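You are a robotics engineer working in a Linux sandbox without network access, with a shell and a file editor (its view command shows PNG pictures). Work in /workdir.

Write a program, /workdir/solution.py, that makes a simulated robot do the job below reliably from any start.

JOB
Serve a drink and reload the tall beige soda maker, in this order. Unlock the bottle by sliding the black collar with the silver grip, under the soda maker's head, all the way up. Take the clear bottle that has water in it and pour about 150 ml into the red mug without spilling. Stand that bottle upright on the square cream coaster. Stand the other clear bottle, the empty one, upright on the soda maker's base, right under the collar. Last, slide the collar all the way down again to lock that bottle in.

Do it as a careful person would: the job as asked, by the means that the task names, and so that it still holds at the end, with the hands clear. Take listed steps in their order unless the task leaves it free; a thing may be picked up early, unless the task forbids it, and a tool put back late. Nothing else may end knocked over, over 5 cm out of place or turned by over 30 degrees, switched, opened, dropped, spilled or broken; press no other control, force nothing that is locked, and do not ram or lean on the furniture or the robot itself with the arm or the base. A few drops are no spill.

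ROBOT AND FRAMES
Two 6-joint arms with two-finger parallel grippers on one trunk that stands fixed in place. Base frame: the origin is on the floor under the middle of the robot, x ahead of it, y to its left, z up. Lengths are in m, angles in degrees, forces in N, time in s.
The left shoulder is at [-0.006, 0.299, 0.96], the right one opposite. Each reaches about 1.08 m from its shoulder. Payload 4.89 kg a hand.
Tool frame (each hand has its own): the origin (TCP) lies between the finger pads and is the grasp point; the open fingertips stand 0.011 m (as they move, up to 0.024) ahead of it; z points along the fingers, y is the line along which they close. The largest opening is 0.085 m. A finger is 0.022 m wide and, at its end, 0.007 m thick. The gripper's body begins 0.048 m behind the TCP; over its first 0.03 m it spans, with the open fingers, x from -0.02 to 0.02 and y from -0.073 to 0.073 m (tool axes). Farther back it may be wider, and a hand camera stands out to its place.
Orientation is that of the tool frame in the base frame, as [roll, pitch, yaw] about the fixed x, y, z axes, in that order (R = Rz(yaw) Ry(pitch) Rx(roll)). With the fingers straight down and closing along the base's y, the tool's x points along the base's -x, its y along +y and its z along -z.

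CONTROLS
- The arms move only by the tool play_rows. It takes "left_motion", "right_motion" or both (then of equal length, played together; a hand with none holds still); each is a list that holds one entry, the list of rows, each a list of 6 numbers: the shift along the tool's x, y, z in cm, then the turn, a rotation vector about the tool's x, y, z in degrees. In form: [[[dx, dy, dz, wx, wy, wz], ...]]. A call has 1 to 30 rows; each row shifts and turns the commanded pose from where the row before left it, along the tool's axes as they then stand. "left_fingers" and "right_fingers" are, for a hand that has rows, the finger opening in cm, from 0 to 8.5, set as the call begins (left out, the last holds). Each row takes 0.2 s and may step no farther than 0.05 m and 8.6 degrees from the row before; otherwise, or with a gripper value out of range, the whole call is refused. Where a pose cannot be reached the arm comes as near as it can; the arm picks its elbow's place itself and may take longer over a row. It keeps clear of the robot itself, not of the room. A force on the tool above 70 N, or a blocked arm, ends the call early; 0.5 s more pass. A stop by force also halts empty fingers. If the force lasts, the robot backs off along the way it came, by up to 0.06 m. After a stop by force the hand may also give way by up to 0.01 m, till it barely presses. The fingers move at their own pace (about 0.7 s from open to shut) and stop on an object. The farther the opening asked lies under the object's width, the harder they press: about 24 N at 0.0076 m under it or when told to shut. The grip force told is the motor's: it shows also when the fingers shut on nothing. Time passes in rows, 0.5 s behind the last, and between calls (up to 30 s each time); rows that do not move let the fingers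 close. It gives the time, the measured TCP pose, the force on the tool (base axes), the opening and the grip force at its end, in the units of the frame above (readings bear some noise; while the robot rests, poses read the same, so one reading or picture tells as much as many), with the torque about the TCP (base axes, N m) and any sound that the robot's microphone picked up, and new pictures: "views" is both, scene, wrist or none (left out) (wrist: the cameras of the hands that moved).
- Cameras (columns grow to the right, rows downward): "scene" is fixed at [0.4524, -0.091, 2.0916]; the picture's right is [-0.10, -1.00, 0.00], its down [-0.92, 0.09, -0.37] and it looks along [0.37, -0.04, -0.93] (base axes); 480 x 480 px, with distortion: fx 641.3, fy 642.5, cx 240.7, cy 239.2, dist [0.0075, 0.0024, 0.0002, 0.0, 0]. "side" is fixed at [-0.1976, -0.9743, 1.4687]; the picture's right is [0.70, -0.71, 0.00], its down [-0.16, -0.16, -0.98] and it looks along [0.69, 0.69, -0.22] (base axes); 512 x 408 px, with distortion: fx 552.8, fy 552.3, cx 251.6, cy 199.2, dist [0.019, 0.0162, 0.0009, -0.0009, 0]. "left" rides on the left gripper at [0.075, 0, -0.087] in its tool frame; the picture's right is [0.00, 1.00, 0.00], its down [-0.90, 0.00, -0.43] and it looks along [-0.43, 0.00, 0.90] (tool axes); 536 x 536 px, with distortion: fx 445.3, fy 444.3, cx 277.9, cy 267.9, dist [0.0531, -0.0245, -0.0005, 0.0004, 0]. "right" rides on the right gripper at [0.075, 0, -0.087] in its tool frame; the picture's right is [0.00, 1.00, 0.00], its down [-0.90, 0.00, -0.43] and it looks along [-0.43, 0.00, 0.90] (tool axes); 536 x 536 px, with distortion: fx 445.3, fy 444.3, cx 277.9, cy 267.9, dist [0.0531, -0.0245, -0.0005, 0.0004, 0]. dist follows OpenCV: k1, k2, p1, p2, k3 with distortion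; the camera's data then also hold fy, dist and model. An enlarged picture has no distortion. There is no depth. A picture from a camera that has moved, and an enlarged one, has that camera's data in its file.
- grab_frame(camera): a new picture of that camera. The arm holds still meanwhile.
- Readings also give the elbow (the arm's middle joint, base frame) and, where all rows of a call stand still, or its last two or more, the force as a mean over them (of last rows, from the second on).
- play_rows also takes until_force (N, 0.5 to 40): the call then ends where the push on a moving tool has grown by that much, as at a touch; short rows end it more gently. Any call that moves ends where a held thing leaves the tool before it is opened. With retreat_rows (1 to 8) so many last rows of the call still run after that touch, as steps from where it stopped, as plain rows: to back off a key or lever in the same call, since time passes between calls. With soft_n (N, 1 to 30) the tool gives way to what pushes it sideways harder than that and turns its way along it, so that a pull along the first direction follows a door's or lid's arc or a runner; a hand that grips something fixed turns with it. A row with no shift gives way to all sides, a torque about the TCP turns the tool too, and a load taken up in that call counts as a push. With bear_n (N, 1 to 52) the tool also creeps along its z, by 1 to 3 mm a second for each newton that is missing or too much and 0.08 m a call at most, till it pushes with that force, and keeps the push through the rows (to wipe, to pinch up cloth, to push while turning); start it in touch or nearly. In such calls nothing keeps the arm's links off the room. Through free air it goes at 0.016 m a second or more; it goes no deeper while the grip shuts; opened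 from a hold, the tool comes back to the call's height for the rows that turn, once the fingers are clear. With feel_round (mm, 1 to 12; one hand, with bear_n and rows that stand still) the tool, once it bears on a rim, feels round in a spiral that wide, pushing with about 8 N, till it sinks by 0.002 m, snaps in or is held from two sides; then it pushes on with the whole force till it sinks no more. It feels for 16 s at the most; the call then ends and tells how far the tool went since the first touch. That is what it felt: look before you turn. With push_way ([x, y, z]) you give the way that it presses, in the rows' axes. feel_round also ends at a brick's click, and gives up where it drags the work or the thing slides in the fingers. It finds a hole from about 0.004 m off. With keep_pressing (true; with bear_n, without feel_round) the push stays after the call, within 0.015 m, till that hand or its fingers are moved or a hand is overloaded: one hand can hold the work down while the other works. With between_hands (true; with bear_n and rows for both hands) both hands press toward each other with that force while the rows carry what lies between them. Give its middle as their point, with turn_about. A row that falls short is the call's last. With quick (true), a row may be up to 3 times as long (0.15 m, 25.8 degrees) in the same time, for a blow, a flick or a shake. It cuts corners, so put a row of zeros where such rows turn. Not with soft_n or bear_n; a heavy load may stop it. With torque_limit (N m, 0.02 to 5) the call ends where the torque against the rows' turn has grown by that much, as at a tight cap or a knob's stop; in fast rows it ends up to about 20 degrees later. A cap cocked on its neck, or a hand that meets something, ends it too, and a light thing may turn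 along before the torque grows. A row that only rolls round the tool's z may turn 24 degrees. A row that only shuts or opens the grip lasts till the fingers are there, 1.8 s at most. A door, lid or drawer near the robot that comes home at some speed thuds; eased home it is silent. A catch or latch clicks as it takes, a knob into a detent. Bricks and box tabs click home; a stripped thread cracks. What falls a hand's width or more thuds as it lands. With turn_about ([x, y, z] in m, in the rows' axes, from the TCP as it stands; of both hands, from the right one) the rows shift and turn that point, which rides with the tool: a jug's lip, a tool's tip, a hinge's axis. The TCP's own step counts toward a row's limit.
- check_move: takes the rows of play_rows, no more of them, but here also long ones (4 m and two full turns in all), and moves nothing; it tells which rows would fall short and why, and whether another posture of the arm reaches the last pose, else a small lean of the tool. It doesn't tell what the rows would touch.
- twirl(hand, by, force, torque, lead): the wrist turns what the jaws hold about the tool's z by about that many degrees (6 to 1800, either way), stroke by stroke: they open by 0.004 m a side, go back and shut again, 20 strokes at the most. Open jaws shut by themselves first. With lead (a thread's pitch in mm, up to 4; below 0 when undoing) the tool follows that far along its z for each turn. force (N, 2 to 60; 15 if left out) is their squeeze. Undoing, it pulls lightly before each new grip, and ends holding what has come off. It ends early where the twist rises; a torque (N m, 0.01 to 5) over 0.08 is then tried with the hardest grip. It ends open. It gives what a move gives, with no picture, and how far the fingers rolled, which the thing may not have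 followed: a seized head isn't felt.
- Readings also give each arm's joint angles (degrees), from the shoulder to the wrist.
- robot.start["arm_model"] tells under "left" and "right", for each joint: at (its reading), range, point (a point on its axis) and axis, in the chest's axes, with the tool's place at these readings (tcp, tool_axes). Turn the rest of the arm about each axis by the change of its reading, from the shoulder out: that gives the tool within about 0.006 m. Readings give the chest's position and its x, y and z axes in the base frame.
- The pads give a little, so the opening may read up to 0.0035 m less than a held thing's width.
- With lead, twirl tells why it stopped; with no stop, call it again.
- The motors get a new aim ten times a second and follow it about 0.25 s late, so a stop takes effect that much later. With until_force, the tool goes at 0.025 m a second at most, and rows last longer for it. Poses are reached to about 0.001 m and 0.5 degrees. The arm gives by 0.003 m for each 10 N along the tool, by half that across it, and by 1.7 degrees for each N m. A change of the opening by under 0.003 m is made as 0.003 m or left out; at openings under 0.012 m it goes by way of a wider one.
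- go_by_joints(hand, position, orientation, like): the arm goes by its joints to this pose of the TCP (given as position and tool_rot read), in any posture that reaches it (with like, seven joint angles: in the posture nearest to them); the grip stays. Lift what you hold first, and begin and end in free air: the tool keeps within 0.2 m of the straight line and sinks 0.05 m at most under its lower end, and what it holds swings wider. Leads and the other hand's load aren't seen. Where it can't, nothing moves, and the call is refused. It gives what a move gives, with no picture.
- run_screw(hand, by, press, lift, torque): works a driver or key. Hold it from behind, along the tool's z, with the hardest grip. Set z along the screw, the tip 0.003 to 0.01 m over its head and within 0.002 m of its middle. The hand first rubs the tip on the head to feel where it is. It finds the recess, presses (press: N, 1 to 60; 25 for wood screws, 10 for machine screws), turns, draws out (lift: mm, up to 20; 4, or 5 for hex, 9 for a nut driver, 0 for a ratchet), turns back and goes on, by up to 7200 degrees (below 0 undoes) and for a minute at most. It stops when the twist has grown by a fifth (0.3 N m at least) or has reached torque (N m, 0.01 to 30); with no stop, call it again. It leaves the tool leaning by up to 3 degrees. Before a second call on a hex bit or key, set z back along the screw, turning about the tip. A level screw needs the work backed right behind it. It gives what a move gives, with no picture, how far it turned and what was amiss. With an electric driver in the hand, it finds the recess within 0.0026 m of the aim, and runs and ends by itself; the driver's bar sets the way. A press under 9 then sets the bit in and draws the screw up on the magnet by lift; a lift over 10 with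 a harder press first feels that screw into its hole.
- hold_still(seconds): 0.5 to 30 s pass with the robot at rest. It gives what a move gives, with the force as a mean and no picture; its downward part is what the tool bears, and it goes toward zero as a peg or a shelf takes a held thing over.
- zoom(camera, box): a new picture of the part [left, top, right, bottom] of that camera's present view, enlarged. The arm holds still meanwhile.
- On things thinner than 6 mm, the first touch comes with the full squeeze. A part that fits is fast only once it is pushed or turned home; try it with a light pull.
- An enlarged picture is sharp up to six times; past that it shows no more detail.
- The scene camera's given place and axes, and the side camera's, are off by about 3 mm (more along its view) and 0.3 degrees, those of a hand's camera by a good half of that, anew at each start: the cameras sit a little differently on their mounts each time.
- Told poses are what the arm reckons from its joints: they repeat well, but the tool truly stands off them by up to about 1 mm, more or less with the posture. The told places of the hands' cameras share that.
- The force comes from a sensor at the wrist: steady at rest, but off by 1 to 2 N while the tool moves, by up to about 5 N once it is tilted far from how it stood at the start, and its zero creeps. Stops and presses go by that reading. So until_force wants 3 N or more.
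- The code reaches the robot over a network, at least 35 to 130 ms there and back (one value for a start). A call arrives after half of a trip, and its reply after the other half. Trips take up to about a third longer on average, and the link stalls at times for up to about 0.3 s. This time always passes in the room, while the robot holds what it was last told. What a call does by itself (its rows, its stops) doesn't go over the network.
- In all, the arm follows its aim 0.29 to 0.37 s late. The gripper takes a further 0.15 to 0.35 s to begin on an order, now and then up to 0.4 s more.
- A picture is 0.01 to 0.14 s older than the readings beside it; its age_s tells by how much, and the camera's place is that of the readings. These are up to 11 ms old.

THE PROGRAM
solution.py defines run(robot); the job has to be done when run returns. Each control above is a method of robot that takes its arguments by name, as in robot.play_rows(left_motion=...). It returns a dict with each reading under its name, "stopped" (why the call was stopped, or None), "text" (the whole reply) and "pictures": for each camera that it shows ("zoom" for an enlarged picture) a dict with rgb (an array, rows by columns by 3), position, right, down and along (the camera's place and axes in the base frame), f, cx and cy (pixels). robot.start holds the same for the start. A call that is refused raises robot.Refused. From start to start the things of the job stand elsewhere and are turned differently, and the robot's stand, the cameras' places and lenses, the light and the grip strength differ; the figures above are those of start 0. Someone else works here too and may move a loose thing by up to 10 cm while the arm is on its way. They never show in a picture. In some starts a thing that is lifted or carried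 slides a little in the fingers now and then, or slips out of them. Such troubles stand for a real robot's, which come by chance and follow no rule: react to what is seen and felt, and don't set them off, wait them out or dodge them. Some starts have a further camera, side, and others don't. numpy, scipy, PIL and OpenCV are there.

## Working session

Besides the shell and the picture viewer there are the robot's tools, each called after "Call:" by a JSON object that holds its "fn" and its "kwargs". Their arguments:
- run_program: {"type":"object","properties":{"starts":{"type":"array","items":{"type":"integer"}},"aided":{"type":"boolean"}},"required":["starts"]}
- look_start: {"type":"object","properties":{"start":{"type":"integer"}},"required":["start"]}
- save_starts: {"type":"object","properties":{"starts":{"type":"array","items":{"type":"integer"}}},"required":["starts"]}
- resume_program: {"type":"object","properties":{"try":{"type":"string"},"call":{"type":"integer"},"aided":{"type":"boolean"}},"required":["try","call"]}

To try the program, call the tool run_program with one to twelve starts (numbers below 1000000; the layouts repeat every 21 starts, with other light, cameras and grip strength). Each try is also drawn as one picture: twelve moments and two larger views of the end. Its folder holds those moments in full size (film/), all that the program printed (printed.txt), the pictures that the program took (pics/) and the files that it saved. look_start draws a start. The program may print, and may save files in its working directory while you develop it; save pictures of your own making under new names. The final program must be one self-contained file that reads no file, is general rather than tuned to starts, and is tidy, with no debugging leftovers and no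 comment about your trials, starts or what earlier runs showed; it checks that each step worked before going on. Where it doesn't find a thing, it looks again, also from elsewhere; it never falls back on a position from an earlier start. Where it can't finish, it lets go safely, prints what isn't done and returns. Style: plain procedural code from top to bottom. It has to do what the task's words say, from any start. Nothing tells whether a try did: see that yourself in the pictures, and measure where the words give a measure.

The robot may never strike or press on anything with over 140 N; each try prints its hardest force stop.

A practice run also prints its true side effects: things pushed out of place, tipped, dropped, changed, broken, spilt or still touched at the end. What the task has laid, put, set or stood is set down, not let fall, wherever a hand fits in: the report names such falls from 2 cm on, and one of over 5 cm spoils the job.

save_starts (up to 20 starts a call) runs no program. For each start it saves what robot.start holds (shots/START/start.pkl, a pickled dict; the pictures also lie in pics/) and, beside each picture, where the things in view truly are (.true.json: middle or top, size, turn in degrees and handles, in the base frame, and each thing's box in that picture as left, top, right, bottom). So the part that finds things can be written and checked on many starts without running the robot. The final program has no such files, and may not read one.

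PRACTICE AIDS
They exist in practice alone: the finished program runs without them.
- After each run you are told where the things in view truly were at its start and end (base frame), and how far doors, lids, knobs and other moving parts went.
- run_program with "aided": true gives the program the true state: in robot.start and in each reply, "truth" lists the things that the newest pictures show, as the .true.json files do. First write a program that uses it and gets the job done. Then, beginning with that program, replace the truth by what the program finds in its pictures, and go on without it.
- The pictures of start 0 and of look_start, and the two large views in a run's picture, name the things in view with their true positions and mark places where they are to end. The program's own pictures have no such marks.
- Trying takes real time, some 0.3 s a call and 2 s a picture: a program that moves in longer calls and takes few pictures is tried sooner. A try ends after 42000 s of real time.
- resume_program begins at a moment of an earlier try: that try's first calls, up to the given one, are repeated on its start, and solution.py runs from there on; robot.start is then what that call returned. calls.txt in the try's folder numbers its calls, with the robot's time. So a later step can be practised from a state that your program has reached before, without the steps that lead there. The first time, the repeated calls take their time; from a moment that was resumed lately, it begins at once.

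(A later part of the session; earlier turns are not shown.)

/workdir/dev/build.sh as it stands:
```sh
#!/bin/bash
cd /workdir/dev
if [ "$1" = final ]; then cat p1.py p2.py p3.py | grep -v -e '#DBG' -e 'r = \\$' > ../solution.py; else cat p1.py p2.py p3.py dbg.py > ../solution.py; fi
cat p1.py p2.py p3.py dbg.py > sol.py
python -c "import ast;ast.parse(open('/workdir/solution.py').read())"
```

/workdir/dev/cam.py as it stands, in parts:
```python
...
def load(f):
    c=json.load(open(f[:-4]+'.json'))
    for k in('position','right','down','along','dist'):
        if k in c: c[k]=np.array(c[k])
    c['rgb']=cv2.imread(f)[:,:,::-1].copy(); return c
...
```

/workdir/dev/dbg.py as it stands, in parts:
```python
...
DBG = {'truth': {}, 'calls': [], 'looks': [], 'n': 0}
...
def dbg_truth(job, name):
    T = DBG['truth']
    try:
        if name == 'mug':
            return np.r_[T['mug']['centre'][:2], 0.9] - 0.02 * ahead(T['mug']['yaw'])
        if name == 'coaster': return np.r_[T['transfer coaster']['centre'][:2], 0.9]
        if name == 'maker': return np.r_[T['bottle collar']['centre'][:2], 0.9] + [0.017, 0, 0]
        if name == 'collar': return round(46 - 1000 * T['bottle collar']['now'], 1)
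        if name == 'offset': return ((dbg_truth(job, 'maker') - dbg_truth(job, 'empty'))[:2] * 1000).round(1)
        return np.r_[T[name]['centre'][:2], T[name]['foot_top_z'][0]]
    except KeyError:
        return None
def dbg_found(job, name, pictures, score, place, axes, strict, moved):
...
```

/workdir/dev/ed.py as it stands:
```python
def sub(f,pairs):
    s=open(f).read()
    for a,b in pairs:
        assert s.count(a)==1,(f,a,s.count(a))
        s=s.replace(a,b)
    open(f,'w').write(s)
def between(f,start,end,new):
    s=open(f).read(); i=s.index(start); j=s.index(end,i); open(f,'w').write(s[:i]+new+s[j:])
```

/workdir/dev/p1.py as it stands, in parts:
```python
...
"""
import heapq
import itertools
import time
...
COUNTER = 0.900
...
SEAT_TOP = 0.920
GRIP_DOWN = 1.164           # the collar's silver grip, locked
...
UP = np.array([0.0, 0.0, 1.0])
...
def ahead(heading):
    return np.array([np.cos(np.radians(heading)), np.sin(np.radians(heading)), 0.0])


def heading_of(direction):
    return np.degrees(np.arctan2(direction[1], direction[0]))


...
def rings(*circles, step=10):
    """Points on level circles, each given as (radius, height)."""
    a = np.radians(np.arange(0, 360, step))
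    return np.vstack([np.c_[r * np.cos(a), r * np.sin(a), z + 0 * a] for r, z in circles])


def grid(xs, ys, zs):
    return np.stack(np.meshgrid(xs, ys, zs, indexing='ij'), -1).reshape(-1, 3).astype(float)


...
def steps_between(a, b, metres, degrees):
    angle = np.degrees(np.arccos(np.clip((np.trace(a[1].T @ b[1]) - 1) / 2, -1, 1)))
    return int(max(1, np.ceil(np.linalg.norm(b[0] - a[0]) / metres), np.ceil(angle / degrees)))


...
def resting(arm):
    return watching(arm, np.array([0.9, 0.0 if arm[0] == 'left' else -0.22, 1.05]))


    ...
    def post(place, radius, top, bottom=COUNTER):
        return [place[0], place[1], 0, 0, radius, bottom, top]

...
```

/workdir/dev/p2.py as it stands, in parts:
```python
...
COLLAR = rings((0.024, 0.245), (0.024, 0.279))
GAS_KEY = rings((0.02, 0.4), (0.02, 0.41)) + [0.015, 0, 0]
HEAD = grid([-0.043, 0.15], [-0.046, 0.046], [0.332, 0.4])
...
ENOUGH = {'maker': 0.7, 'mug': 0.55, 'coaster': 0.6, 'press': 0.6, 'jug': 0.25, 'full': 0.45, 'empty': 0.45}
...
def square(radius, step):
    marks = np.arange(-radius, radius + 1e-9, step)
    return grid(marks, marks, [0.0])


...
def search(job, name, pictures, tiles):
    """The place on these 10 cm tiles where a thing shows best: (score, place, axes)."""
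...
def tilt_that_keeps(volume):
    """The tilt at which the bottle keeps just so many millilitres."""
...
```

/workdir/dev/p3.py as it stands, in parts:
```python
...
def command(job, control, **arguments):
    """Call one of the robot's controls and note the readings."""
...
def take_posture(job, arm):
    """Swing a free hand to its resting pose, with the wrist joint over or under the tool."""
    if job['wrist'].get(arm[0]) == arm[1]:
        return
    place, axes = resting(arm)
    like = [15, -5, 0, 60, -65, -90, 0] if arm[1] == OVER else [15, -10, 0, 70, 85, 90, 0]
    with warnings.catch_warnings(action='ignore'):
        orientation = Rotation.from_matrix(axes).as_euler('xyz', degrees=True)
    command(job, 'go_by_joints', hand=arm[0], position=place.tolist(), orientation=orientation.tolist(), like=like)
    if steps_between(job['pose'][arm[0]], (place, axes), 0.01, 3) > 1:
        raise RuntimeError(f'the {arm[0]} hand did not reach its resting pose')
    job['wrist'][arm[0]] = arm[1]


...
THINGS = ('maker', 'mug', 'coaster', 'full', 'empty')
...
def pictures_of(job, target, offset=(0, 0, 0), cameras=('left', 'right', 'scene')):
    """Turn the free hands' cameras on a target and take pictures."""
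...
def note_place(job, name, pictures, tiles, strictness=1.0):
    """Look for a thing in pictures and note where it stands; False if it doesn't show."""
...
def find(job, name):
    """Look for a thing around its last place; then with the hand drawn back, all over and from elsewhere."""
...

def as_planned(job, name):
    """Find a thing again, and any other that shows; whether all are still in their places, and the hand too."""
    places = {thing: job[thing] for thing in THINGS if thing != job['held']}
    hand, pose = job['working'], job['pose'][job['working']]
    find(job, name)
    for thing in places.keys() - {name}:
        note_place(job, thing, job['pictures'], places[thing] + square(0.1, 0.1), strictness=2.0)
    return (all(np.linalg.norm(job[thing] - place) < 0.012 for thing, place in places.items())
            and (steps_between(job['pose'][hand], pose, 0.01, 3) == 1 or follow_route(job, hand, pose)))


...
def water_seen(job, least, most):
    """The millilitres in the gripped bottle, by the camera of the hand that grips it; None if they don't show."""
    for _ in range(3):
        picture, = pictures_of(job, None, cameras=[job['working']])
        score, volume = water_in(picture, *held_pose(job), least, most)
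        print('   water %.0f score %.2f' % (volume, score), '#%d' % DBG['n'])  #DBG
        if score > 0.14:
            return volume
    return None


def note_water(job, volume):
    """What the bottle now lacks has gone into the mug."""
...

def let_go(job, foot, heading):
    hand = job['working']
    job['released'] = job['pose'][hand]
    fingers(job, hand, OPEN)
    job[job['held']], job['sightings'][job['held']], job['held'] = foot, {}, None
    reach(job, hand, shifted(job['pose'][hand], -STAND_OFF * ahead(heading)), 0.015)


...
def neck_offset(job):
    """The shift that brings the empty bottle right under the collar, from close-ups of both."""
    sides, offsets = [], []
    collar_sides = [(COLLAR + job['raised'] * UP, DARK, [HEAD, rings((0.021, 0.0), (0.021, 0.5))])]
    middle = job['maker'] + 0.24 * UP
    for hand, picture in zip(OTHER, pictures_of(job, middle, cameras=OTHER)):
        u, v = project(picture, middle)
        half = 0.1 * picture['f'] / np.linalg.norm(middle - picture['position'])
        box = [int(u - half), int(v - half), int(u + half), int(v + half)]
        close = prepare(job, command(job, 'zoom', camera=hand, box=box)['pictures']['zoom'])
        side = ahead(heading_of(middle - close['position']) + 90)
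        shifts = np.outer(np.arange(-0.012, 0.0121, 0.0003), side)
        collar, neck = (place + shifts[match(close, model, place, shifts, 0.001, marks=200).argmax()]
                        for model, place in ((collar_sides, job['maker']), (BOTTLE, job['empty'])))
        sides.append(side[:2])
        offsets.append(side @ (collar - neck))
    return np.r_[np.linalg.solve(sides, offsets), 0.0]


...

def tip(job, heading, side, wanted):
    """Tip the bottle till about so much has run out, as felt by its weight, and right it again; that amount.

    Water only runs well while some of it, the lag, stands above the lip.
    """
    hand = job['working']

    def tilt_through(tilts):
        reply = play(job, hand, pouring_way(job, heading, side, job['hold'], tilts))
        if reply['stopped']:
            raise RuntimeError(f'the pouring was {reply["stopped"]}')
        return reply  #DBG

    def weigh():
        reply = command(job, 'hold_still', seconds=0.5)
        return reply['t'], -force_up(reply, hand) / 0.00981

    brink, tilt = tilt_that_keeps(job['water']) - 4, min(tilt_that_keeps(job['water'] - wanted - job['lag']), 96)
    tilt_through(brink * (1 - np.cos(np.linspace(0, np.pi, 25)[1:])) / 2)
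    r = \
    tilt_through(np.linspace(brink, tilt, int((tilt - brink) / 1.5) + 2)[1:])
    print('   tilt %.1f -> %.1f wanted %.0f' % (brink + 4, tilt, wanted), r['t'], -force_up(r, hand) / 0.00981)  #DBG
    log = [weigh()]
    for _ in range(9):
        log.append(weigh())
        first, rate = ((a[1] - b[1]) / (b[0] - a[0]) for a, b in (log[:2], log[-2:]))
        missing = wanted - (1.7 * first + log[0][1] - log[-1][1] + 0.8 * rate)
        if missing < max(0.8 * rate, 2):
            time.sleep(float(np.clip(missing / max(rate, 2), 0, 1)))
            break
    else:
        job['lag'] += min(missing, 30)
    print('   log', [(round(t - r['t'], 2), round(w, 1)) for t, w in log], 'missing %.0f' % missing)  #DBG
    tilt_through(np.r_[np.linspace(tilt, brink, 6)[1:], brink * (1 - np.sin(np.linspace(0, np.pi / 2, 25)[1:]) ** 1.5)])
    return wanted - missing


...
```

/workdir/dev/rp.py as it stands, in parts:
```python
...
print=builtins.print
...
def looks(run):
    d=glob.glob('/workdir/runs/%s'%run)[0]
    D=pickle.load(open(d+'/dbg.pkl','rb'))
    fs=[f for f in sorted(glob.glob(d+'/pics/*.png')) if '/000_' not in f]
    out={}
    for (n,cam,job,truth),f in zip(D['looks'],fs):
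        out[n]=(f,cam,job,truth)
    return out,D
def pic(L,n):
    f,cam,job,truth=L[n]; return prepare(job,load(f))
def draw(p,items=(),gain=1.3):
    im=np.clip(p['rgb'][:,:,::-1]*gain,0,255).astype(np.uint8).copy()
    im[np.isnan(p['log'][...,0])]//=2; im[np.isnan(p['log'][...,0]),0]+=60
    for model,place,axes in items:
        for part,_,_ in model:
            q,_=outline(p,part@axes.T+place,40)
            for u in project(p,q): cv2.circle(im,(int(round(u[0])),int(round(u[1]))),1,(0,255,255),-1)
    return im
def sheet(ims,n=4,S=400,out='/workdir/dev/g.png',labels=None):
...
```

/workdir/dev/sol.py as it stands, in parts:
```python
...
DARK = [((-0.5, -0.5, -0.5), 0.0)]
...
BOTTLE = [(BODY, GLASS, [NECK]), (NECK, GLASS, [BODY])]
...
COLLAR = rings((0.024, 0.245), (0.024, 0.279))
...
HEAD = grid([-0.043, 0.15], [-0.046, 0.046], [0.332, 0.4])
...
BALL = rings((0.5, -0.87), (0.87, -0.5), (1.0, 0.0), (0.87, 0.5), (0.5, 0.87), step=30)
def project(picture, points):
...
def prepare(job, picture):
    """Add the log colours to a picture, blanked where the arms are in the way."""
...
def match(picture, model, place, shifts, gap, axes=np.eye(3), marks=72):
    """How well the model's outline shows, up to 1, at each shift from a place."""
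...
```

```bash
cd /workdir/dev; cat > t37.py <<'E'
from rp import *
ims=[];lab=[]
for d in sorted(glob.glob('/workdir/runs/01[678]_*')+glob.glob('/workdir/runs/02[23]*')):
    run=d.split('/')[-1]
    try: L,D=looks(run)
    except Exception: continue
    T=open(d+'/log.txt').read()
    ms=re.findall(r'neck offset \[(.*?)\] true \[(.*?)\]',T)
    zs=[n for n in L if 'zoom' in L[n][0]]
    for k,(a,b) in enumerate(ms):
        a=np.array(a.split(),float)[:2];b=np.array(b.split(),float)
        if np.linalg.norm(a-b)>4 and k==0:
            for n in zs[2*k:2*k+2]:
                job=L[n][2];close=pic(L,n);middle=job['maker']+0.24*UP
                cs=[(COLLAR + job['raised'] * UP, DARK, [HEAD, rings((0.021, 0.0), (0.021, 0.5))])]
                side = ahead(heading_of(middle - close['position']) + 90)
                shifts = np.outer(np.arange(-0.012, 0.0121, 0.0003), side)
                collar, neck = (place + shifts[match(close, model, place, shifts, 0.001, marks=200).argmax()] for model, place in ((cs, job['maker']), (BOTTLE, job['empty'])))
                ims.append(draw(close,[(cs,collar,I),(BOTTLE,neck,I)]));lab.append('%s %s %.1f/%.1f'%(run,L[n][1],1000*side@(collar-neck),side[:2]@b))
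sheet(ims,3,520,labels=lab)
E
python t37.py
```

```text
(no output)
```

View /workdir/dev/g.png

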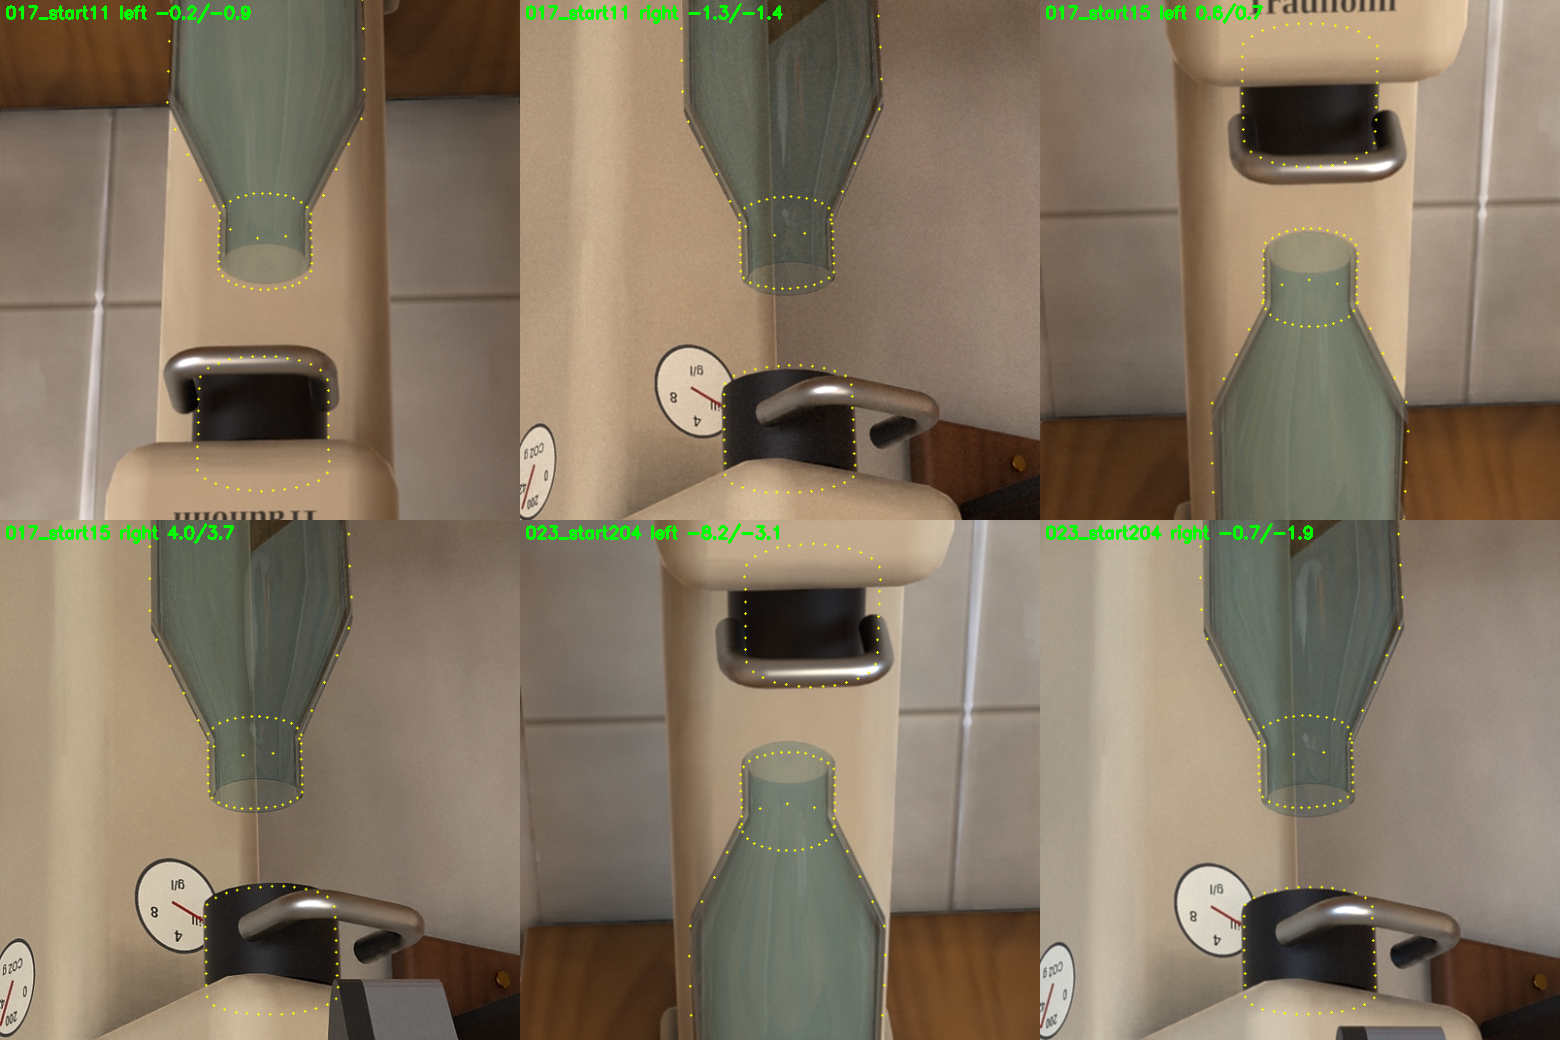

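```bash
cd /workdir/dev; cat > t38.py <<'E'
from rp import *
S=[]
for d in sorted(glob.glob('/workdir/runs/01[678]_*')+glob.glob('/workdir/runs/02[23]*')):
    run=d.split('/')[-1]
    try: L,D=looks(run)
    except Exception: continue
    T=open(d+'/log.txt').read()
    ms=re.findall(r'neck offset \[(.*?)\] true \[(.*?)\]',T)
    zs=[n for n in L if 'zoom' in L[n][0]]
    for k,(a,b) in enumerate(ms):
        b=np.array(b.split(),float)
        for n in zs[2*k:2*k+2]:
            S.append((run,L[n][1],L[n][2],L[n][0],b))
pickle.dump(S,open('zooms.pkl','wb'));print(len(S))
ims=[]
for run,cam,job,f,b in [s for s in S if s[0] in('023_start204','017_start11','023_start212')][:8]:
    close=prepare(job,load(f))
    cs=[(COLLAR + job['raised'] * UP, DARK, [HEAD, rings((0.021, 0.0), (0.021, 0.5))])]
    z=GRIP_DOWN-COUNTER+job['raised']
    G=grid([-0.058,-0.018],[-0.03,0.03],[z-0.005,z+0.005])
    im=draw(close,[(cs,job['maker'],I)])
    for u in project(close,G+job['maker']): cv2.circle(im,(int(u[0]),int(u[1])),3,(0,0,255),-1)
    ims.append(im)
sheet(ims,4,400)
E
python t38.py
```

```text
66
```

View /workdir/dev/g.png

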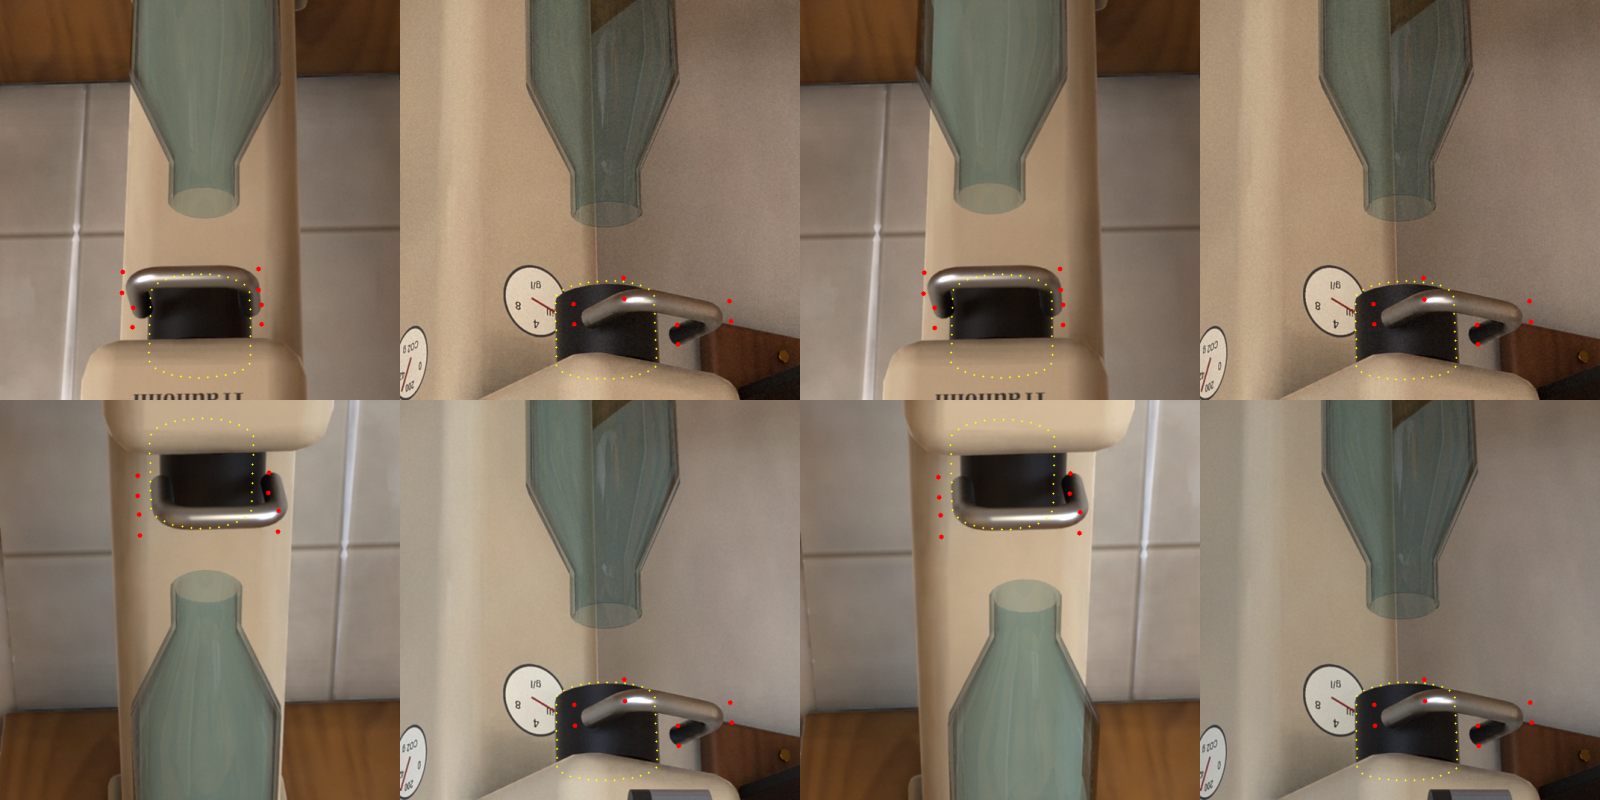

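```bash
cd /workdir/dev; cat > t39.py <<'E'
from rp import *
S=pickle.load(open('zooms.pkl','rb'))
R=[]
z=GRIP_DOWN-COUNTER
G=grid([-0.058,-0.018],[-0.03,0.03],[z-0.005,z+0.005])
ball=BALL*0.005
G2=np.vstack([ball+[x,y,z] for x,y in ((-0.022,0.0245),(-0.022,-0.0245),(-0.047,0.0245),(-0.047,-0.0245),(-0.053,0.018),(-0.053,-0.018))])
ROD=rings((0.021, 0.0), (0.021, 0.5))
for run,cam,job,f,b in S:
    close=prepare(job,load(f));u=job['raised']*UP;middle=job['maker']+0.24*UP
    side = ahead(heading_of(middle - close['position']) + 90)
    shifts = np.outer(np.arange(-0.012, 0.0121, 0.0003), side)
    neck=job['empty']+shifts[match(close,BOTTLE,job['empty'],shifts,0.001,marks=200).argmax()]
    ms=[[(COLLAR+u,DARK,[HEAD,ROD])],
        [(COLLAR+u,DARK,[HEAD,ROD,G+u])],
        [(COLLAR+u,DARK,[HEAD,ROD,G2+u]),(G2+u,DARK,[HEAD,COLLAR+u,ROD])],
        [(COLLAR+u,DARK,[ROD,G+u])],
        [(COLLAR+u,DARK+[((-0.5,-0.5,-0.5),0.008)],[HEAD,ROD,G+u])],
        [(COLLAR+u,[((-0.25,-0.25,-0.25),0.0)],[HEAD,ROD,G+u])],
        [(COLLAR+u,[((-0.25,-0.25,-0.25),0.0)],[ROD])],
        ]
    row=[];sc=[]
    for m in ms:
        s=match(close,m,job['maker'],shifts,0.001,marks=200)
        row.append(1000*side@(job['maker']+shifts[s.argmax()]-neck)-side[:2]@b);sc.append(s.max())
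    R.append(row)
    if max(map(abs,row))>2: print(run,cam,np.round(row,1),np.round(sc,2))
R=np.array(R);print(R.std(0),abs(R).max(0))
E
python t39.py
```

```text
017_start13 left [2.3 0.8 1.7 0.8 0.8 0.8 2. ] [0.49 0.86 0.27 0.26 0.85 0.58 0.18]
017_start15 right [ 0.3  0.   6.9 -0.3  0.   0.   0.3] [0.58 0.74 0.19 0.48 0.74 0.49 0.28]
017_start15 right [-0.  -0.3  7.2 -0.6 -0.3 -0.3 -0. ] [0.57 0.74 0.19 0.48 0.74 0.48 0.27]
018_start12 left [0.2 0.2 7.7 0.2 0.2 0.5 0.2] [0.76 0.68 0.37 0.23 0.4  0.45 0.3 ]
022_start106 left [-0.4 -0.7 -7.  -0.7 -0.7 -0.7 -0.4] [0.8  0.84 0.23 0.22 0.84 0.57 0.32]
022_start106 left [-0.2 -0.5 -6.8 -0.5 -0.5 -0.5 -0.2] [0.82 0.86 0.24 0.22 0.86 0.6  0.33]
022_start109 left [ 0.5 -0.1  3.2 -0.1 -0.1 -0.1  0.2] [0.6  0.85 0.2  0.28 0.84 0.57 0.24]
023_start109 left [0.7 0.1 3.1 0.1 0.1 0.1 0.4] [0.58 0.85 0.18 0.29 0.84 0.57 0.24]
023_start204 left [-5.2  0.5  0.2  0.5  0.5  0.5  0.2] [0.36 0.85 0.57 0.4  0.85 0.57 0.16]
023_start204 left [-5.3  0.4  0.1  0.1  0.4  0.1  0.1] [0.37 0.83 0.55 0.4  0.83 0.55 0.16]
023_start220 left [1.3 0.1 5.2 0.1 0.1 0.1 1. ] [0.66 0.87 0.25 0.25 0.85 0.6  0.25]
023_start220 right [ 0.4  0.1 -6.8  0.1  0.1  0.1  0.1] [0.71 0.72 0.24 0.4  0.66 0.47 0.32]
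[1.093 0.448 2.398 0.416 0.525 0.438 0.502] [5.29  1.226 7.721 0.944 1.643 1.226 2.015]
```

```bash
cd /workdir/dev; python - <<'E'
from ed import *
sub('p2.py',[("GAS_KEY = rings(","COLLAR_GRIP = grid([-0.058, -0.018], [-0.03, 0.03], [0.259, 0.269])\nGAS_KEY = rings(")])
sub('p3.py',[("""    sides, offsets = [], []
    collar_sides = [(COLLAR + job['raised'] * UP, DARK, [HEAD, rings((0.021, 0.0), (0.021, 0.5))])]
""","""    sides, offsets, raised = [], [], job['raised'] * UP
    collar_sides = [(COLLAR + raised, DARK, [HEAD, COLLAR_GRIP + raised, rings((0.021, 0.0), (0.021, 0.5))])]
""")])
E
./build.sh; head -22 ../runs/023_start17/calls.txt | cut -c1-260; python - <<'E'
import pickle
D=pickle.load(open('/workdir/runs/023_start17/dbg.pkl','rb'))
for i,(c,a,r) in enumerate(D['calls'][:17]):
    print(i+1,c,{k:v for k,v in a.items() if 'motion' not in k},[k for k in a if 'motion' in k], r.get('left_joint angles'),r.get('right_joint angles'),r.get('right_position'))
E
grep -l "no way there" ../runs/*/printed.txt
```

```text
1 1.6 s go_by_joints
2 3.0 s go_by_joints
3 3.0 s grab_frame
4 3.1 s grab_frame
5 3.2 s grab_frame
6 10.6 s play_rows
7 12.3 s play_rows
8 12.4 s grab_frame
9 12.5 s grab_frame
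10 12.6 s grab_frame
11 14.5 s play_rows
12 16.4 s play_rows
13 19.7 s play_rows
14 20.8 s play_rows
15 28.2 s go_by_joints
16 33.1 s play_rows
17 34.4 s play_rows
18 34.5 s grab_frame
19 34.6 s grab_frame
20 34.7 s grab_frame
21 37.5 s play_rows
22 38.6 s play_rows
1 go_by_joints {'hand': 'left', 'position': [0.52, 0.185, 1.42], 'orientation': [180.0, 29.769805462473258, 158.92250588301326], 'like': [15, -10, 0, 70, 85, 90, 0]} [] [9.0, -6.7, 0.0, 66.0, 88.2, 83.9, -10.5] [27.4, -1.8, 0.0, 60.4, 58.7, 90.0, 27.3] [0.3729, -0.1072, 1.3467]
2 go_by_joints {'hand': 'right', 'position': [0.52, -0.185, 1.42], 'orientation': [180.0, 27.88934570217032, 175.8295634751579], 'like': [15, -10, 0, 70, 85, 90, 0]} [] [9.1, -6.8, 0.0, 66.1, 88.5, 84.0, -10.4] [16.5, -2.7, 0.0, 60.8, 84.1, 99.3, 18.7] [0.5196, -0.185, 1.4206]
3 grab_frame {'camera': 'left'} [] None None None
4 grab_frame {'camera': 'right'} [] None None None
5 grab_frame {'camera': 'scene'} [] None None None
6 play_rows {} ['left_motion'] [1.0, -8.6, 0.0, 68.5, 86.0, 67.4, -38.8] [16.7, -2.8, 0.0, 61.3, 84.7, 99.7, 18.6] [0.5201, -0.185, 1.4197]
7 play_rows {} ['right_motion'] [1.0, -8.6, 0.0, 68.5, 86.0, 67.4, -38.8] [17.6, 3.8, 0.0, 49.8, 70.9, 101.7, 33.9] [0.52, -0.1847, 1.4202]
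8 grab_frame {'camera': 'left'} [] None None None
9 grab_frame {'camera': 'right'} [] None None None
10 grab_frame {'camera': 'scene'} [] None None None
11 play_rows {} ['right_motion'] [1.0, -8.6, 0.0, 68.5, 86.0, 67.4, -38.8] [16.7, -2.7, 0.0, 61.0, 84.3, 99.9, 18.6] [0.5196, -0.1851, 1.4204]
12 play_rows {} ['left_motion'] [9.0, -6.9, 0.0, 66.3, 88.6, 83.9, -10.5] [16.8, -2.7, 0.0, 61.0, 84.3, 99.9, 18.6] [0.5197, -0.1851, 1.4203]
13 play_rows {} ['left_motion'] [9.0, -6.8, 0.0, 66.1, 88.4, 83.9, -10.5] [16.8, -2.7, 0.0, 61.0, 84.3, 99.9, 18.6] [0.5197, -0.185, 1.4204]
14 play_rows {} ['right_motion'] [9.0, -6.8, 0.0, 66.1, 88.4, 83.8, -10.5] [16.5, -2.8, 0.0, 61.0, 84.4, 99.3, 18.6] [0.5197, -0.185, 1.4204]
15 go_by_joints {'hand': 'right', 'position': [0.47, -0.185, 1.38], 'orientation': [180.0, -69.22044555629756, -4.170436524842107], 'like': [15, -5, 0, 60, -65, -90, 0]} [] [9.0, -6.8, 0.0, 66.1, 88.4, 83.9, -10.5] [28.3, -4.0, 0.0, 67.9, -50.2, -120.3, 12.6] [0.4701, -0.1851, 1.38]
16 play_rows {} ['right_motion'] [9.0, -6.8, 0.0, 66.1, 88.4, 83.9, -10.5] [26.9, 35.4, 0.0, 61.0, 6.5, -101.9, -89.9] [0.8003, 0.0503, 1.1626]
17 play_rows {} ['left_motion'] [11.9, -8.8, 0.0, 70.6, 95.8, 89.7, -0.7] [26.9, 35.5, 0.0, 60.8, 6.4, -101.9, -89.9] [0.8015, 0.0499, 1.1623]
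../runs/023_start17/printed.txt
```

```bash
cd /workdir; grep -H -e MOVED -e JUMP runs/*/log.txt | cut -c1-190 | head -40; ls -d runs/* | wc -l; for d in runs/023_*; do echo $d; grep -e POURED -e "neck offset" -e "collar height" -e "NOT FOUND" $d/log.txt | cut -c1-70 | tr -s ' ' | tr '\n' ';'; echo; done
```

```text
runs/013_start8/log.txt:   !! MOVED full [0.943 0.02  1.031] [0.938 0.021 1.04 ] 0.0 0.0 call 17
runs/013_start8/log.txt:   !! MOVED soda maker [0.988 0.02  1.1  ] [0.986 0.021 1.106] -90.0 -90.0 call 17
runs/013_start8/log.txt:   !! MOVED full [0.936 0.02  1.038] [0.933 0.02  1.035] 0.0 0.0 call 28
runs/013_start8/log.txt:   !! MOVED soda maker [0.983 0.02  1.105] [0.978 0.02  1.102] -90.0 -90.0 call 28
runs/013_start8/log.txt:   !! MOVED full [0.933 0.02  1.035] [0.929 0.02  1.031] 0.0 0.0 call 29
runs/013_start8/log.txt:   !! MOVED soda maker [0.978 0.02  1.102] [0.972 0.02  1.1  ] -90.0 -90.0 call 29
runs/013_start8/log.txt:   !! MOVED full [0.93  0.02  1.033] [0.927 0.02  1.036] 0.0 0.0 call 43
runs/013_start8/log.txt:   !! MOVED full [0.924 0.02  1.038] [0.92  0.02  1.041] 0.0 0.0 call 45
runs/013_start8/log.txt:   !! MOVED full [0.919 0.02  1.04 ] [0.915 0.02  1.036] 0.0 0.0 call 54
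runs/013_start8/log.txt:   !! MOVED soda maker [0.965 0.02  1.106] [0.96  0.02  1.103] -90.0 -90.0 call 54
runs/013_start8/log.txt:   !! MOVED full [0.915 0.02  1.036] [0.867 0.021 1.031] 0.0 0.0 call 55
runs/013_start8/log.txt:   !! MOVED soda maker [0.96  0.02  1.103] [0.909 0.021 1.1  ] -90.0 -90.0 call 55
runs/013_start8/log.txt:   !! MOVED full [0.867 0.021 1.031] [0.855 0.02  1.036] 0.0 0.0 call 56
runs/013_start8/log.txt:   !! MOVED transfer coaster [0.74  0.072 0.902] [0.733 0.075 0.902] -119.0 -115.0 call 56
runs/013_start8/log.txt:   !! MOVED soda maker [0.909 0.021 1.1  ] [0.899 0.02  1.103] -90.0 -90.0 call 56
runs/014_start5/log.txt:   !! MOVED empty [ 0.897 -0.073  1.011] [ 0.759 -0.086  1.015] -115.0 0.0 call 50
runs/014_start5/log.txt:   !! MOVED empty [ 0.759 -0.086  1.015] [ 0.897 -0.073  1.011] 0.0 -115.0 call 50
runs/014_start5/log.txt:   !! MOVED empty [ 0.897 -0.073  1.011] [ 0.759 -0.086  1.015] -115.0 0.0 call 51
runs/014_start5/log.txt:   !! MOVED empty [ 0.759 -0.086  1.015] [ 0.897 -0.073  1.011] 0.0 -115.0 call 51
runs/014_start5/log.txt:   !! MOVED empty [ 0.897 -0.073  1.011] [ 0.759 -0.086  1.015] -115.0 0.0 call 52
runs/014_start5/log.txt:   !! MOVED empty [ 0.759 -0.086  1.015] [ 0.897 -0.073  1.011] 0.0 -115.0 call 52
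runs/017_start10/log.txt:   !! MOVED full [ 0.687 -0.081  1.011] [ 0.691 -0.08   1.011] 7.0 14.0 call 162
runs/017_start12/log.txt:   !! MOVED empty [ 0.855 -0.056  1.011] [ 0.759 -0.139  0.995] 78.0 32.0 call 103
runs/017_start12/log.txt:   !! MOVED empty [ 0.759 -0.139  0.995] [ 0.855 -0.056  1.011] 32.0 78.0 call 103
runs/017_start12/log.txt:   !! MOVED empty [ 0.855 -0.056  1.011] [ 0.759 -0.139  1.008] 78.0 26.0 call 104
runs/017_start12/log.txt:   !! MOVED empty [ 0.759 -0.139  1.008] [ 0.855 -0.056  1.011] 26.0 78.0 call 104
runs/017_start12/log.txt:   !! MOVED empty [ 0.855 -0.056  1.011] [ 0.759 -0.139  1.008] 78.0 26.0 call 105
runs/017_start12/log.txt:   !! MOVED empty [ 0.759 -0.139  1.008] [ 0.855 -0.056  1.011] 26.0 78.0 call 105
runs/017_start12/log.txt:   !! MOVED empty [ 0.855 -0.056  1.011] [ 0.759 -0.139  1.008] 78.0 26.0 call 106
runs/017_start12/log.txt:   !! MOVED empty [ 0.759 -0.139  1.008] [ 0.855 -0.056  1.011] 26.0 78.0 call 106
runs/017_start12/log.txt:   !! MOVED empty [ 0.855 -0.056  1.011] [ 0.759 -0.139  1.008] 78.0 26.0 call 107
runs/017_start12/log.txt:   !! MOVED empty [ 0.759 -0.139  1.008] [ 0.855 -0.056  1.011] 26.0 78.0 call 107
runs/017_start12/log.txt:   !! MOVED empty [ 0.855 -0.056  1.011] [ 0.759 -0.139  1.008] 78.0 26.0 call 108
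runs/017_start12/log.txt:   !! MOVED empty [ 0.759 -0.139  1.008] [ 0.855 -0.056  1.011] 26.0 78.0 call 108
runs/017_start12/log.txt:   !! MOVED empty [ 0.855 -0.056  1.011] [ 0.759 -0.139  1.008] 78.0 26.0 call 109
runs/017_start12/log.txt:   !! MOVED empty [ 0.759 -0.139  1.008] [ 0.855 -0.056  1.011] 26.0 78.0 call 109
runs/017_start12/log.txt:   !! MOVED empty [ 0.855 -0.056  1.011] [ 0.76  -0.139  0.995] 78.0 30.0 call 126
runs/017_start12/log.txt:   !! MOVED empty [ 0.76  -0.139  0.995] [ 0.855 -0.056  1.011] 30.0 78.0 call 126
runs/017_start12/log.txt:   !! MOVED empty [ 0.855 -0.056  1.011] [ 0.759 -0.138  1.01 ] 78.0 25.0 call 127
runs/017_start12/log.txt:   !! MOVED empty [ 0.759 -0.138  1.01 ] [ 0.855 -0.056  1.011] 25.0 78.0 call 127
70
runs/023_start109
 collar height 46.0 seen 45.0 46.0; POURED 122 felt 117; POURED 147 felt 34; POURED by touch 149; neck offset [-2.4 -0.2 0. ] true [-2. -1.]; collar height 0.0 seen 1.0 0.0;
runs/023_start17
 NOT FOUND jug #5 score 0.22 [0.00 0.23 0.00] [ 0.715 -0.54 0.; collar height 46.0 seen 44.0 45.9; POURED 144 felt 124; POURED 156 felt 23; POURED by touch 160; neck offset [-1. 1. 0.] true [-1. 1.]; collar height 0.0 seen 3.0 0.0;
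runs/023_start204
 collar height 46.0 seen 39.0 45.9; POURED 124 felt 122; POURED 179 felt 26; POURED by touch 152; neck offset [-9.8 -7.7 0. ] true [-1. -3.]; neck offset [1.6 1.1 0. ] true [8. 6.]; collar height 0.0 seen 2.0 0.0;
runs/023_start212
 NOT FOUND jug #5 score 0.22 [0.00 0.11 0.11] [ 0.72 -0.585 0.; collar height 46.0 seen 45.0 46.0; POURED 117 felt 117; POURED 154 felt 29; POURED by touch 149; neck offset [1.6 1. 0. ] true [2. 1.]; collar height 0.0 seen 0.0 0.0;
runs/023_start220
 collar height 46.0 seen 45.0 45.9; POURED by touch 0; POURED 126 felt 117; POURED 156 felt 22; NOT FOUND coaster #117 score 0.59 [0.04 0.00 0.40] [0.763 0.174 0.9; POURED by touch 159; neck offset [0.1 0.1 0. ] true [-1. -1.]; collar height 0.0 seen 0.0 0.0;
runs/023_start228
 collar height 46.0 seen 46.0 46.0; NOT FOUND mug #91 score 0.48 [0.19 0.00 0.14] [ 0.662 -0.26 0; POURED 142 felt 111; NOT FOUND mug #110 score 0.55 [0.23 0.00 0.16] [ 0.661 -0.26 ; POURED 203 felt 50; POURED by touch 142; neck offset [2.5 0.9 0. ] true [1. 1.]; collar height 0.0 seen 0.0 0.0;
```

```bash
cd /workdir; sed -n '/^take full/,/POURED by/p' runs/023_start228/log.txt | cut -c1-220; grep -H -e MOVED -e JUMP runs/0{18,22,23}*/log.txt | cut -c1-190 | head -20
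```

```text
take full ('right', 1) 0 30.0 None
   full    #79 score 1.31 [0.46 0.32 0.38] n 5 err [-2.1 -0.2] kept [-1.  -0.4] 
   water 422 score 0.46 #83
   water 424 score 0.40 #86
   hold #86 slide -0.5 height 110 w 0.0784 left [1.5, 0.3, -0.8] tilt 0
pour 30.0 1
   NOT FOUND mug     #91 score 0.48 [0.19 0.00 0.14] [ 0.662 -0.26   0.9  ] [ 0.65914908 -0.26043739  0.9       ]
   mug     #95 score 1.49 [0.75 -0.07 0.66] n 4 err [2.5 0.8] kept [2.3 0.7] handle 7.5 7.0 
   water 390 score 0.35 #98
   hold #98 slide 7.0 height 117 w 0.076 left [1.8, 0.2, 0.2] tilt 1
   tilt 81.8 -> 88.2 wanted 120 195.5 214.0672782874618
   log [(1.1, 194.7), (2.1, 163.1)] missing 9
   water 280 score 0.22 #105
   POURED 142 felt 111
pour 37.5 1
   NOT FOUND mug     #110 score 0.55 [0.23 0.00 0.16] [ 0.661 -0.26   0.9  ] [ 0.65914908 -0.26043739  0.9       ]
   mug     #114 score 1.59 [0.75 0.00 0.69] n 4 err [2.3 0.7] kept [2.1 0.8] handle 7.5 7.0 
   tilt 86.4 -> 89.3 wanted 8 227.5 40.774719673802245
   log [(1.1, 31.6), (2.1, 17.3)] missing -42
   water 219 score 0.23 #123
   POURED 203 felt 50
stand full coaster 0.0
   coaster #128 score 0.95 [0.72 0.00 0.08] n 5 err [-0.3 -0.5] kept [-0.8 -0.7] 
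   water 222 score 0.25 #129
   hold #129 slide -0.8 height 116 w 0.076 left [1.1, 0.5, -11.7] tilt 3
   touch stopped in row 12  foot 13.6 [-1.7, -1.3, -2.2]
   touch stopped in row 4 ( foot 13.6 [-2.3, -1.3, -1.9]
   water 280 score 0.29 #134
   POURED by touch 142
runs/018_start12/log.txt:   !! MOVED empty [ 0.855 -0.056  1.011] [ 0.759 -0.139  0.995] 78.0 33.0 call 101
runs/018_start12/log.txt:   !! MOVED empty [ 0.759 -0.139  0.995] [ 0.855 -0.056  1.011] 33.0 78.0 call 101
runs/018_start12/log.txt:   !! MOVED empty [ 0.855 -0.056  1.011] [ 0.759 -0.138  1.007] 78.0 26.0 call 102
runs/018_start12/log.txt:   !! MOVED empty [ 0.759 -0.138  1.007] [ 0.855 -0.056  1.011] 26.0 78.0 call 102
runs/018_start12/log.txt:   !! MOVED empty [ 0.855 -0.056  1.011] [ 0.759 -0.138  1.008] 78.0 26.0 call 103
runs/018_start12/log.txt:   !! MOVED empty [ 0.759 -0.138  1.008] [ 0.855 -0.056  1.011] 26.0 78.0 call 103
runs/018_start12/log.txt:   !! MOVED empty [ 0.855 -0.056  1.011] [ 0.759 -0.138  1.008] 78.0 26.0 call 104
runs/018_start12/log.txt:   !! MOVED empty [ 0.759 -0.138  1.008] [ 0.855 -0.056  1.011] 26.0 78.0 call 104
runs/018_start12/log.txt:   !! MOVED empty [ 0.855 -0.056  1.011] [ 0.759 -0.138  1.008] 78.0 26.0 call 105
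runs/018_start12/log.txt:   !! MOVED empty [ 0.759 -0.138  1.008] [ 0.855 -0.056  1.011] 26.0 78.0 call 105
runs/018_start12/log.txt:   !! MOVED empty [ 0.855 -0.056  1.011] [ 0.759 -0.138  1.008] 78.0 26.0 call 106
runs/018_start12/log.txt:   !! MOVED empty [ 0.759 -0.138  1.008] [ 0.855 -0.056  1.011] 26.0 78.0 call 106
runs/018_start12/log.txt:   !! MOVED empty [ 0.855 -0.056  1.011] [ 0.759 -0.138  1.008] 78.0 26.0 call 107
runs/018_start12/log.txt:   !! MOVED empty [ 0.759 -0.138  1.008] [ 0.855 -0.056  1.011] 26.0 78.0 call 107
runs/018_start12/log.txt:   !! MOVED empty [ 0.855 -0.056  1.011] [ 0.759 -0.138  1.008] 78.0 26.0 call 108
runs/018_start12/log.txt:   !! MOVED empty [ 0.759 -0.138  1.008] [ 0.855 -0.056  1.011] 26.0 78.0 call 108
runs/018_start12/log.txt:   !! MOVED empty [ 0.855 -0.056  1.011] [ 0.759 -0.138  1.008] 78.0 26.0 call 109
runs/018_start12/log.txt:   !! MOVED empty [ 0.759 -0.138  1.008] [ 0.855 -0.056  1.011] 26.0 78.0 call 109
runs/018_start12/log.txt:   !! MOVED empty [ 0.855 -0.056  1.011] [ 0.759 -0.138  1.008] 78.0 26.0 call 110
runs/018_start12/log.txt:   !! MOVED empty [ 0.759 -0.138  1.008] [ 0.855 -0.056  1.011] 26.0 78.0 call 110
```

```bash
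cd /workdir/dev; cat > t40.py <<'E'
from rp import *
LY=pickle.load(open('layouts.pkl','rb'))
names=set()
for d in sorted(glob.glob('/workdir/runs/01[4678]_*')+glob.glob('/workdir/runs/02[23]*')):
    run=d.split('/')[-1]
    try: D=pickle.load(open(d+'/dbg.pkl','rb'))
    except Exception: continue
    s=int(run.split('start')[1]);l=LY[s%21];out={}
    for c,a,r in D['calls'][:8]:
        for t in r.get('truth') or []:
            names.add(t['name'])
            if t['name']=='soda bottle' and t['foot_top_z'][0]<0.91: out['e']=np.linalg.norm(np.array(t['centre'][:2])-l['empty'])
            if t['name']=='transfer coaster': out['c']=np.linalg.norm(np.array(t['centre'][:2])-l['coaster'])
            if t['name']=='mug': out['m']=np.linalg.norm(np.array(t['centre'][:2])-0.02*ahead(t['yaw'])[:2]-l['mug'])
    print(run[:3],s,{k:round(1000*v) for k,v in out.items() if v>0.003},end='; ')
print(names)
E
python t40.py
```

```text
014 1 {}; 014 5 {}; 016 3 {}; 016 8 {}; 017 10 {}; 017 11 {}; 017 12 {}; 017 13 {}; 017 14 {}; 017 15 {}; 017 16 {}; 017 17 {}; 017 18 {}; 017 19 {}; 017 20 {}; 017 21 {}; 018 102 {}; 018 12 {}; 022 100 {}; 022 105 {}; 022 106 {}; 022 109 {}; 022 118 {}; 022 17 {}; 023 109 {}; 023 17 {}; 023 204 {}; 023 212 {}; 023 220 {}; 023 228 {}; {'transfer coaster', 'soda maker', 'glass', 'soda maker gas key', 'soda bottle', 'soda maker seat', 'coffee mill crank', 'mug', 'citrus press', 'baking counter first fourth drawer', 'spice jar', 'orange half', 'citrus press lever', 'bottle collar'}
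```

```bash
cd /workdir/dev; python - <<'E'
from ed import *
sub('p1.py',[("import heapq\n","import contextlib\nimport heapq\n")])
sub('p3.py',[
("""    if job['wrist'].get(arm[0]) == arm[1]:
        return
    place, axes = resting(arm)
""","""    if job['wrist'].get(arm[0]) == arm[1]:
        return
    place, axes = resting(arm)
"""),
("""    command(job, 'go_by_joints', hand=arm[0], position=place.tolist(), orientation=orientation.tolist(), like=like)
    if steps_between(job['pose'][arm[0]], (place, axes), 0.01, 3) > 1:
        raise RuntimeError(f'the {arm[0]} hand did not reach its resting pose')
    job['wrist'][arm[0]] = arm[1]
""","""    for _ in range(3):
        with contextlib.suppress(job['robot'].Refused):
            command(job, 'go_by_joints', hand=arm[0], position=place.tolist(), orientation=orientation.tolist(),
                    like=like)
            if steps_between(job['pose'][arm[0]], (place, axes), 0.01, 3) > 1:
                break
            job['wrist'][arm[0]] = arm[1]
            return
    raise RuntimeError(f'the {arm[0]} hand did not reach its resting pose')
"""),
('''def as_planned(job, name):
    """Find a thing again, and any other that shows; whether all are still in their places, and the hand too."""
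    places = {thing: job[thing] for thing in THINGS if thing != job['held']}
    hand, pose = job['working'], job['pose'][job['working']]
    find(job, name)
    for thing in places.keys() - {name}:
        note_place(job, thing, job['pictures'], places[thing] + square(0.1, 0.1), strictness=2.0)
''','''def find_all(job, name):
    """Find a thing again, and any other that shows clearly in the same pictures."""
    find(job, name)
    for thing in THINGS:
        if thing not in (name, job['held']):
            note_place(job, thing, job['pictures'], job[thing] + square(0.1, 0.1), strictness=2.0)


def as_planned(job, name):
    """Look at a thing and the others; whether all are still in their places, and the hand too."""
    places = {thing: job[thing] for thing in THINGS if thing != job['held']}
    hand, pose = job['working'], job['pose'][job['working']]
    find_all(job, name)
'''),
("""    let_go(job, foot, heading)
    find(job, name)
    return heading
""","""    let_go(job, foot, heading)
    find_all(job, name)
    return heading
"""),
('''def tip(job, heading, side, wanted):''','''def mug_has_moved(job):
    score, place, _ = search(job, 'mug', pictures_of(job, None), job['mug'] + square(0.1, 0.1))
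    print('   brink mug %.2f %.0f' % (score, 1000 * np.linalg.norm(place - job['mug'])), '#%d' % DBG['n'])  #DBG
    return score > 1.3 * ENOUGH['mug'] and np.linalg.norm(place - job['mug']) > 0.015


def tip(job, heading, side, wanted):'''),
("""    brink, tilt = tilt_that_keeps(job['water']) - 4, min(tilt_that_keeps(job['water'] - wanted - job['lag']), 96)
    tilt_through(brink * (1 - np.cos(np.linspace(0, np.pi, 25)[1:])) / 2)
""","""    brink = tilt_that_keeps(job['water']) - 4
    tilt = min(tilt_that_keeps(job['water'] - wanted - job['lag']), 96)
    righting = brink * (1 - np.sin(np.linspace(0, np.pi / 2, 25)[1:]) ** 1.5)
    tilt_through(brink * (1 - np.cos(np.linspace(0, np.pi, 25)[1:])) / 2)
    if mug_has_moved(job):
        tilt_through(righting)
        return 0.0
"""),
("""np.r_[np.linspace(tilt, brink, 6)[1:], brink * (1 - np.sin(np.linspace(0, np.pi / 2, 25)[1:]) ** 1.5)])""",
 """np.r_[np.linspace(tilt, brink, 6)[1:], righting])"""),
])
sub('dbg.py',[("    except KeyError:\n        return None","    except (KeyError, TypeError):\n        return None")])
E
./build.sh; awk 'length>118' p1.py p2.py p3.py | grep -v DBG
```

```text
        boxes += [[x + 0.045, y, 0.11, 0.055, 0.005, COUNTER, SEAT_TOP], [x + 0.105, y, 0.035, 0.035, 0.01, COUNTER, 1.3],
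            boxes += [post((x, y), 0.024, 1.24, grip - 0.02), [x - 0.03, y, 0.028, 0.03, 0.005, grip - 0.005, grip + 0.005]]
```

```bash
cd /workdir/dev; python - <<'E'
from ed import *
sub('p1.py',[("""        boxes += [[x + 0.045, y, 0.11, 0.055, 0.005, COUNTER, SEAT_TOP], [x + 0.105, y, 0.035, 0.035, 0.01, COUNTER, 1.3],
""","""        boxes += [[x + 0.045, y, 0.11, 0.055, 0.005, COUNTER, SEAT_TOP],
                  [x + 0.105, y, 0.035, 0.035, 0.01, COUNTER, 1.3],
"""),("""            boxes += [post((x, y), 0.024, 1.24, grip - 0.02), [x - 0.03, y, 0.028, 0.03, 0.005, grip - 0.005, grip + 0.005]]
""","""            boxes += [post((x, y), 0.024, 1.24, grip - 0.02),
                      [x - 0.03, y, 0.028, 0.03, 0.005, grip - 0.005, grip + 0.005]]
""")])
E
./build.sh
```

```text
(no output)
```

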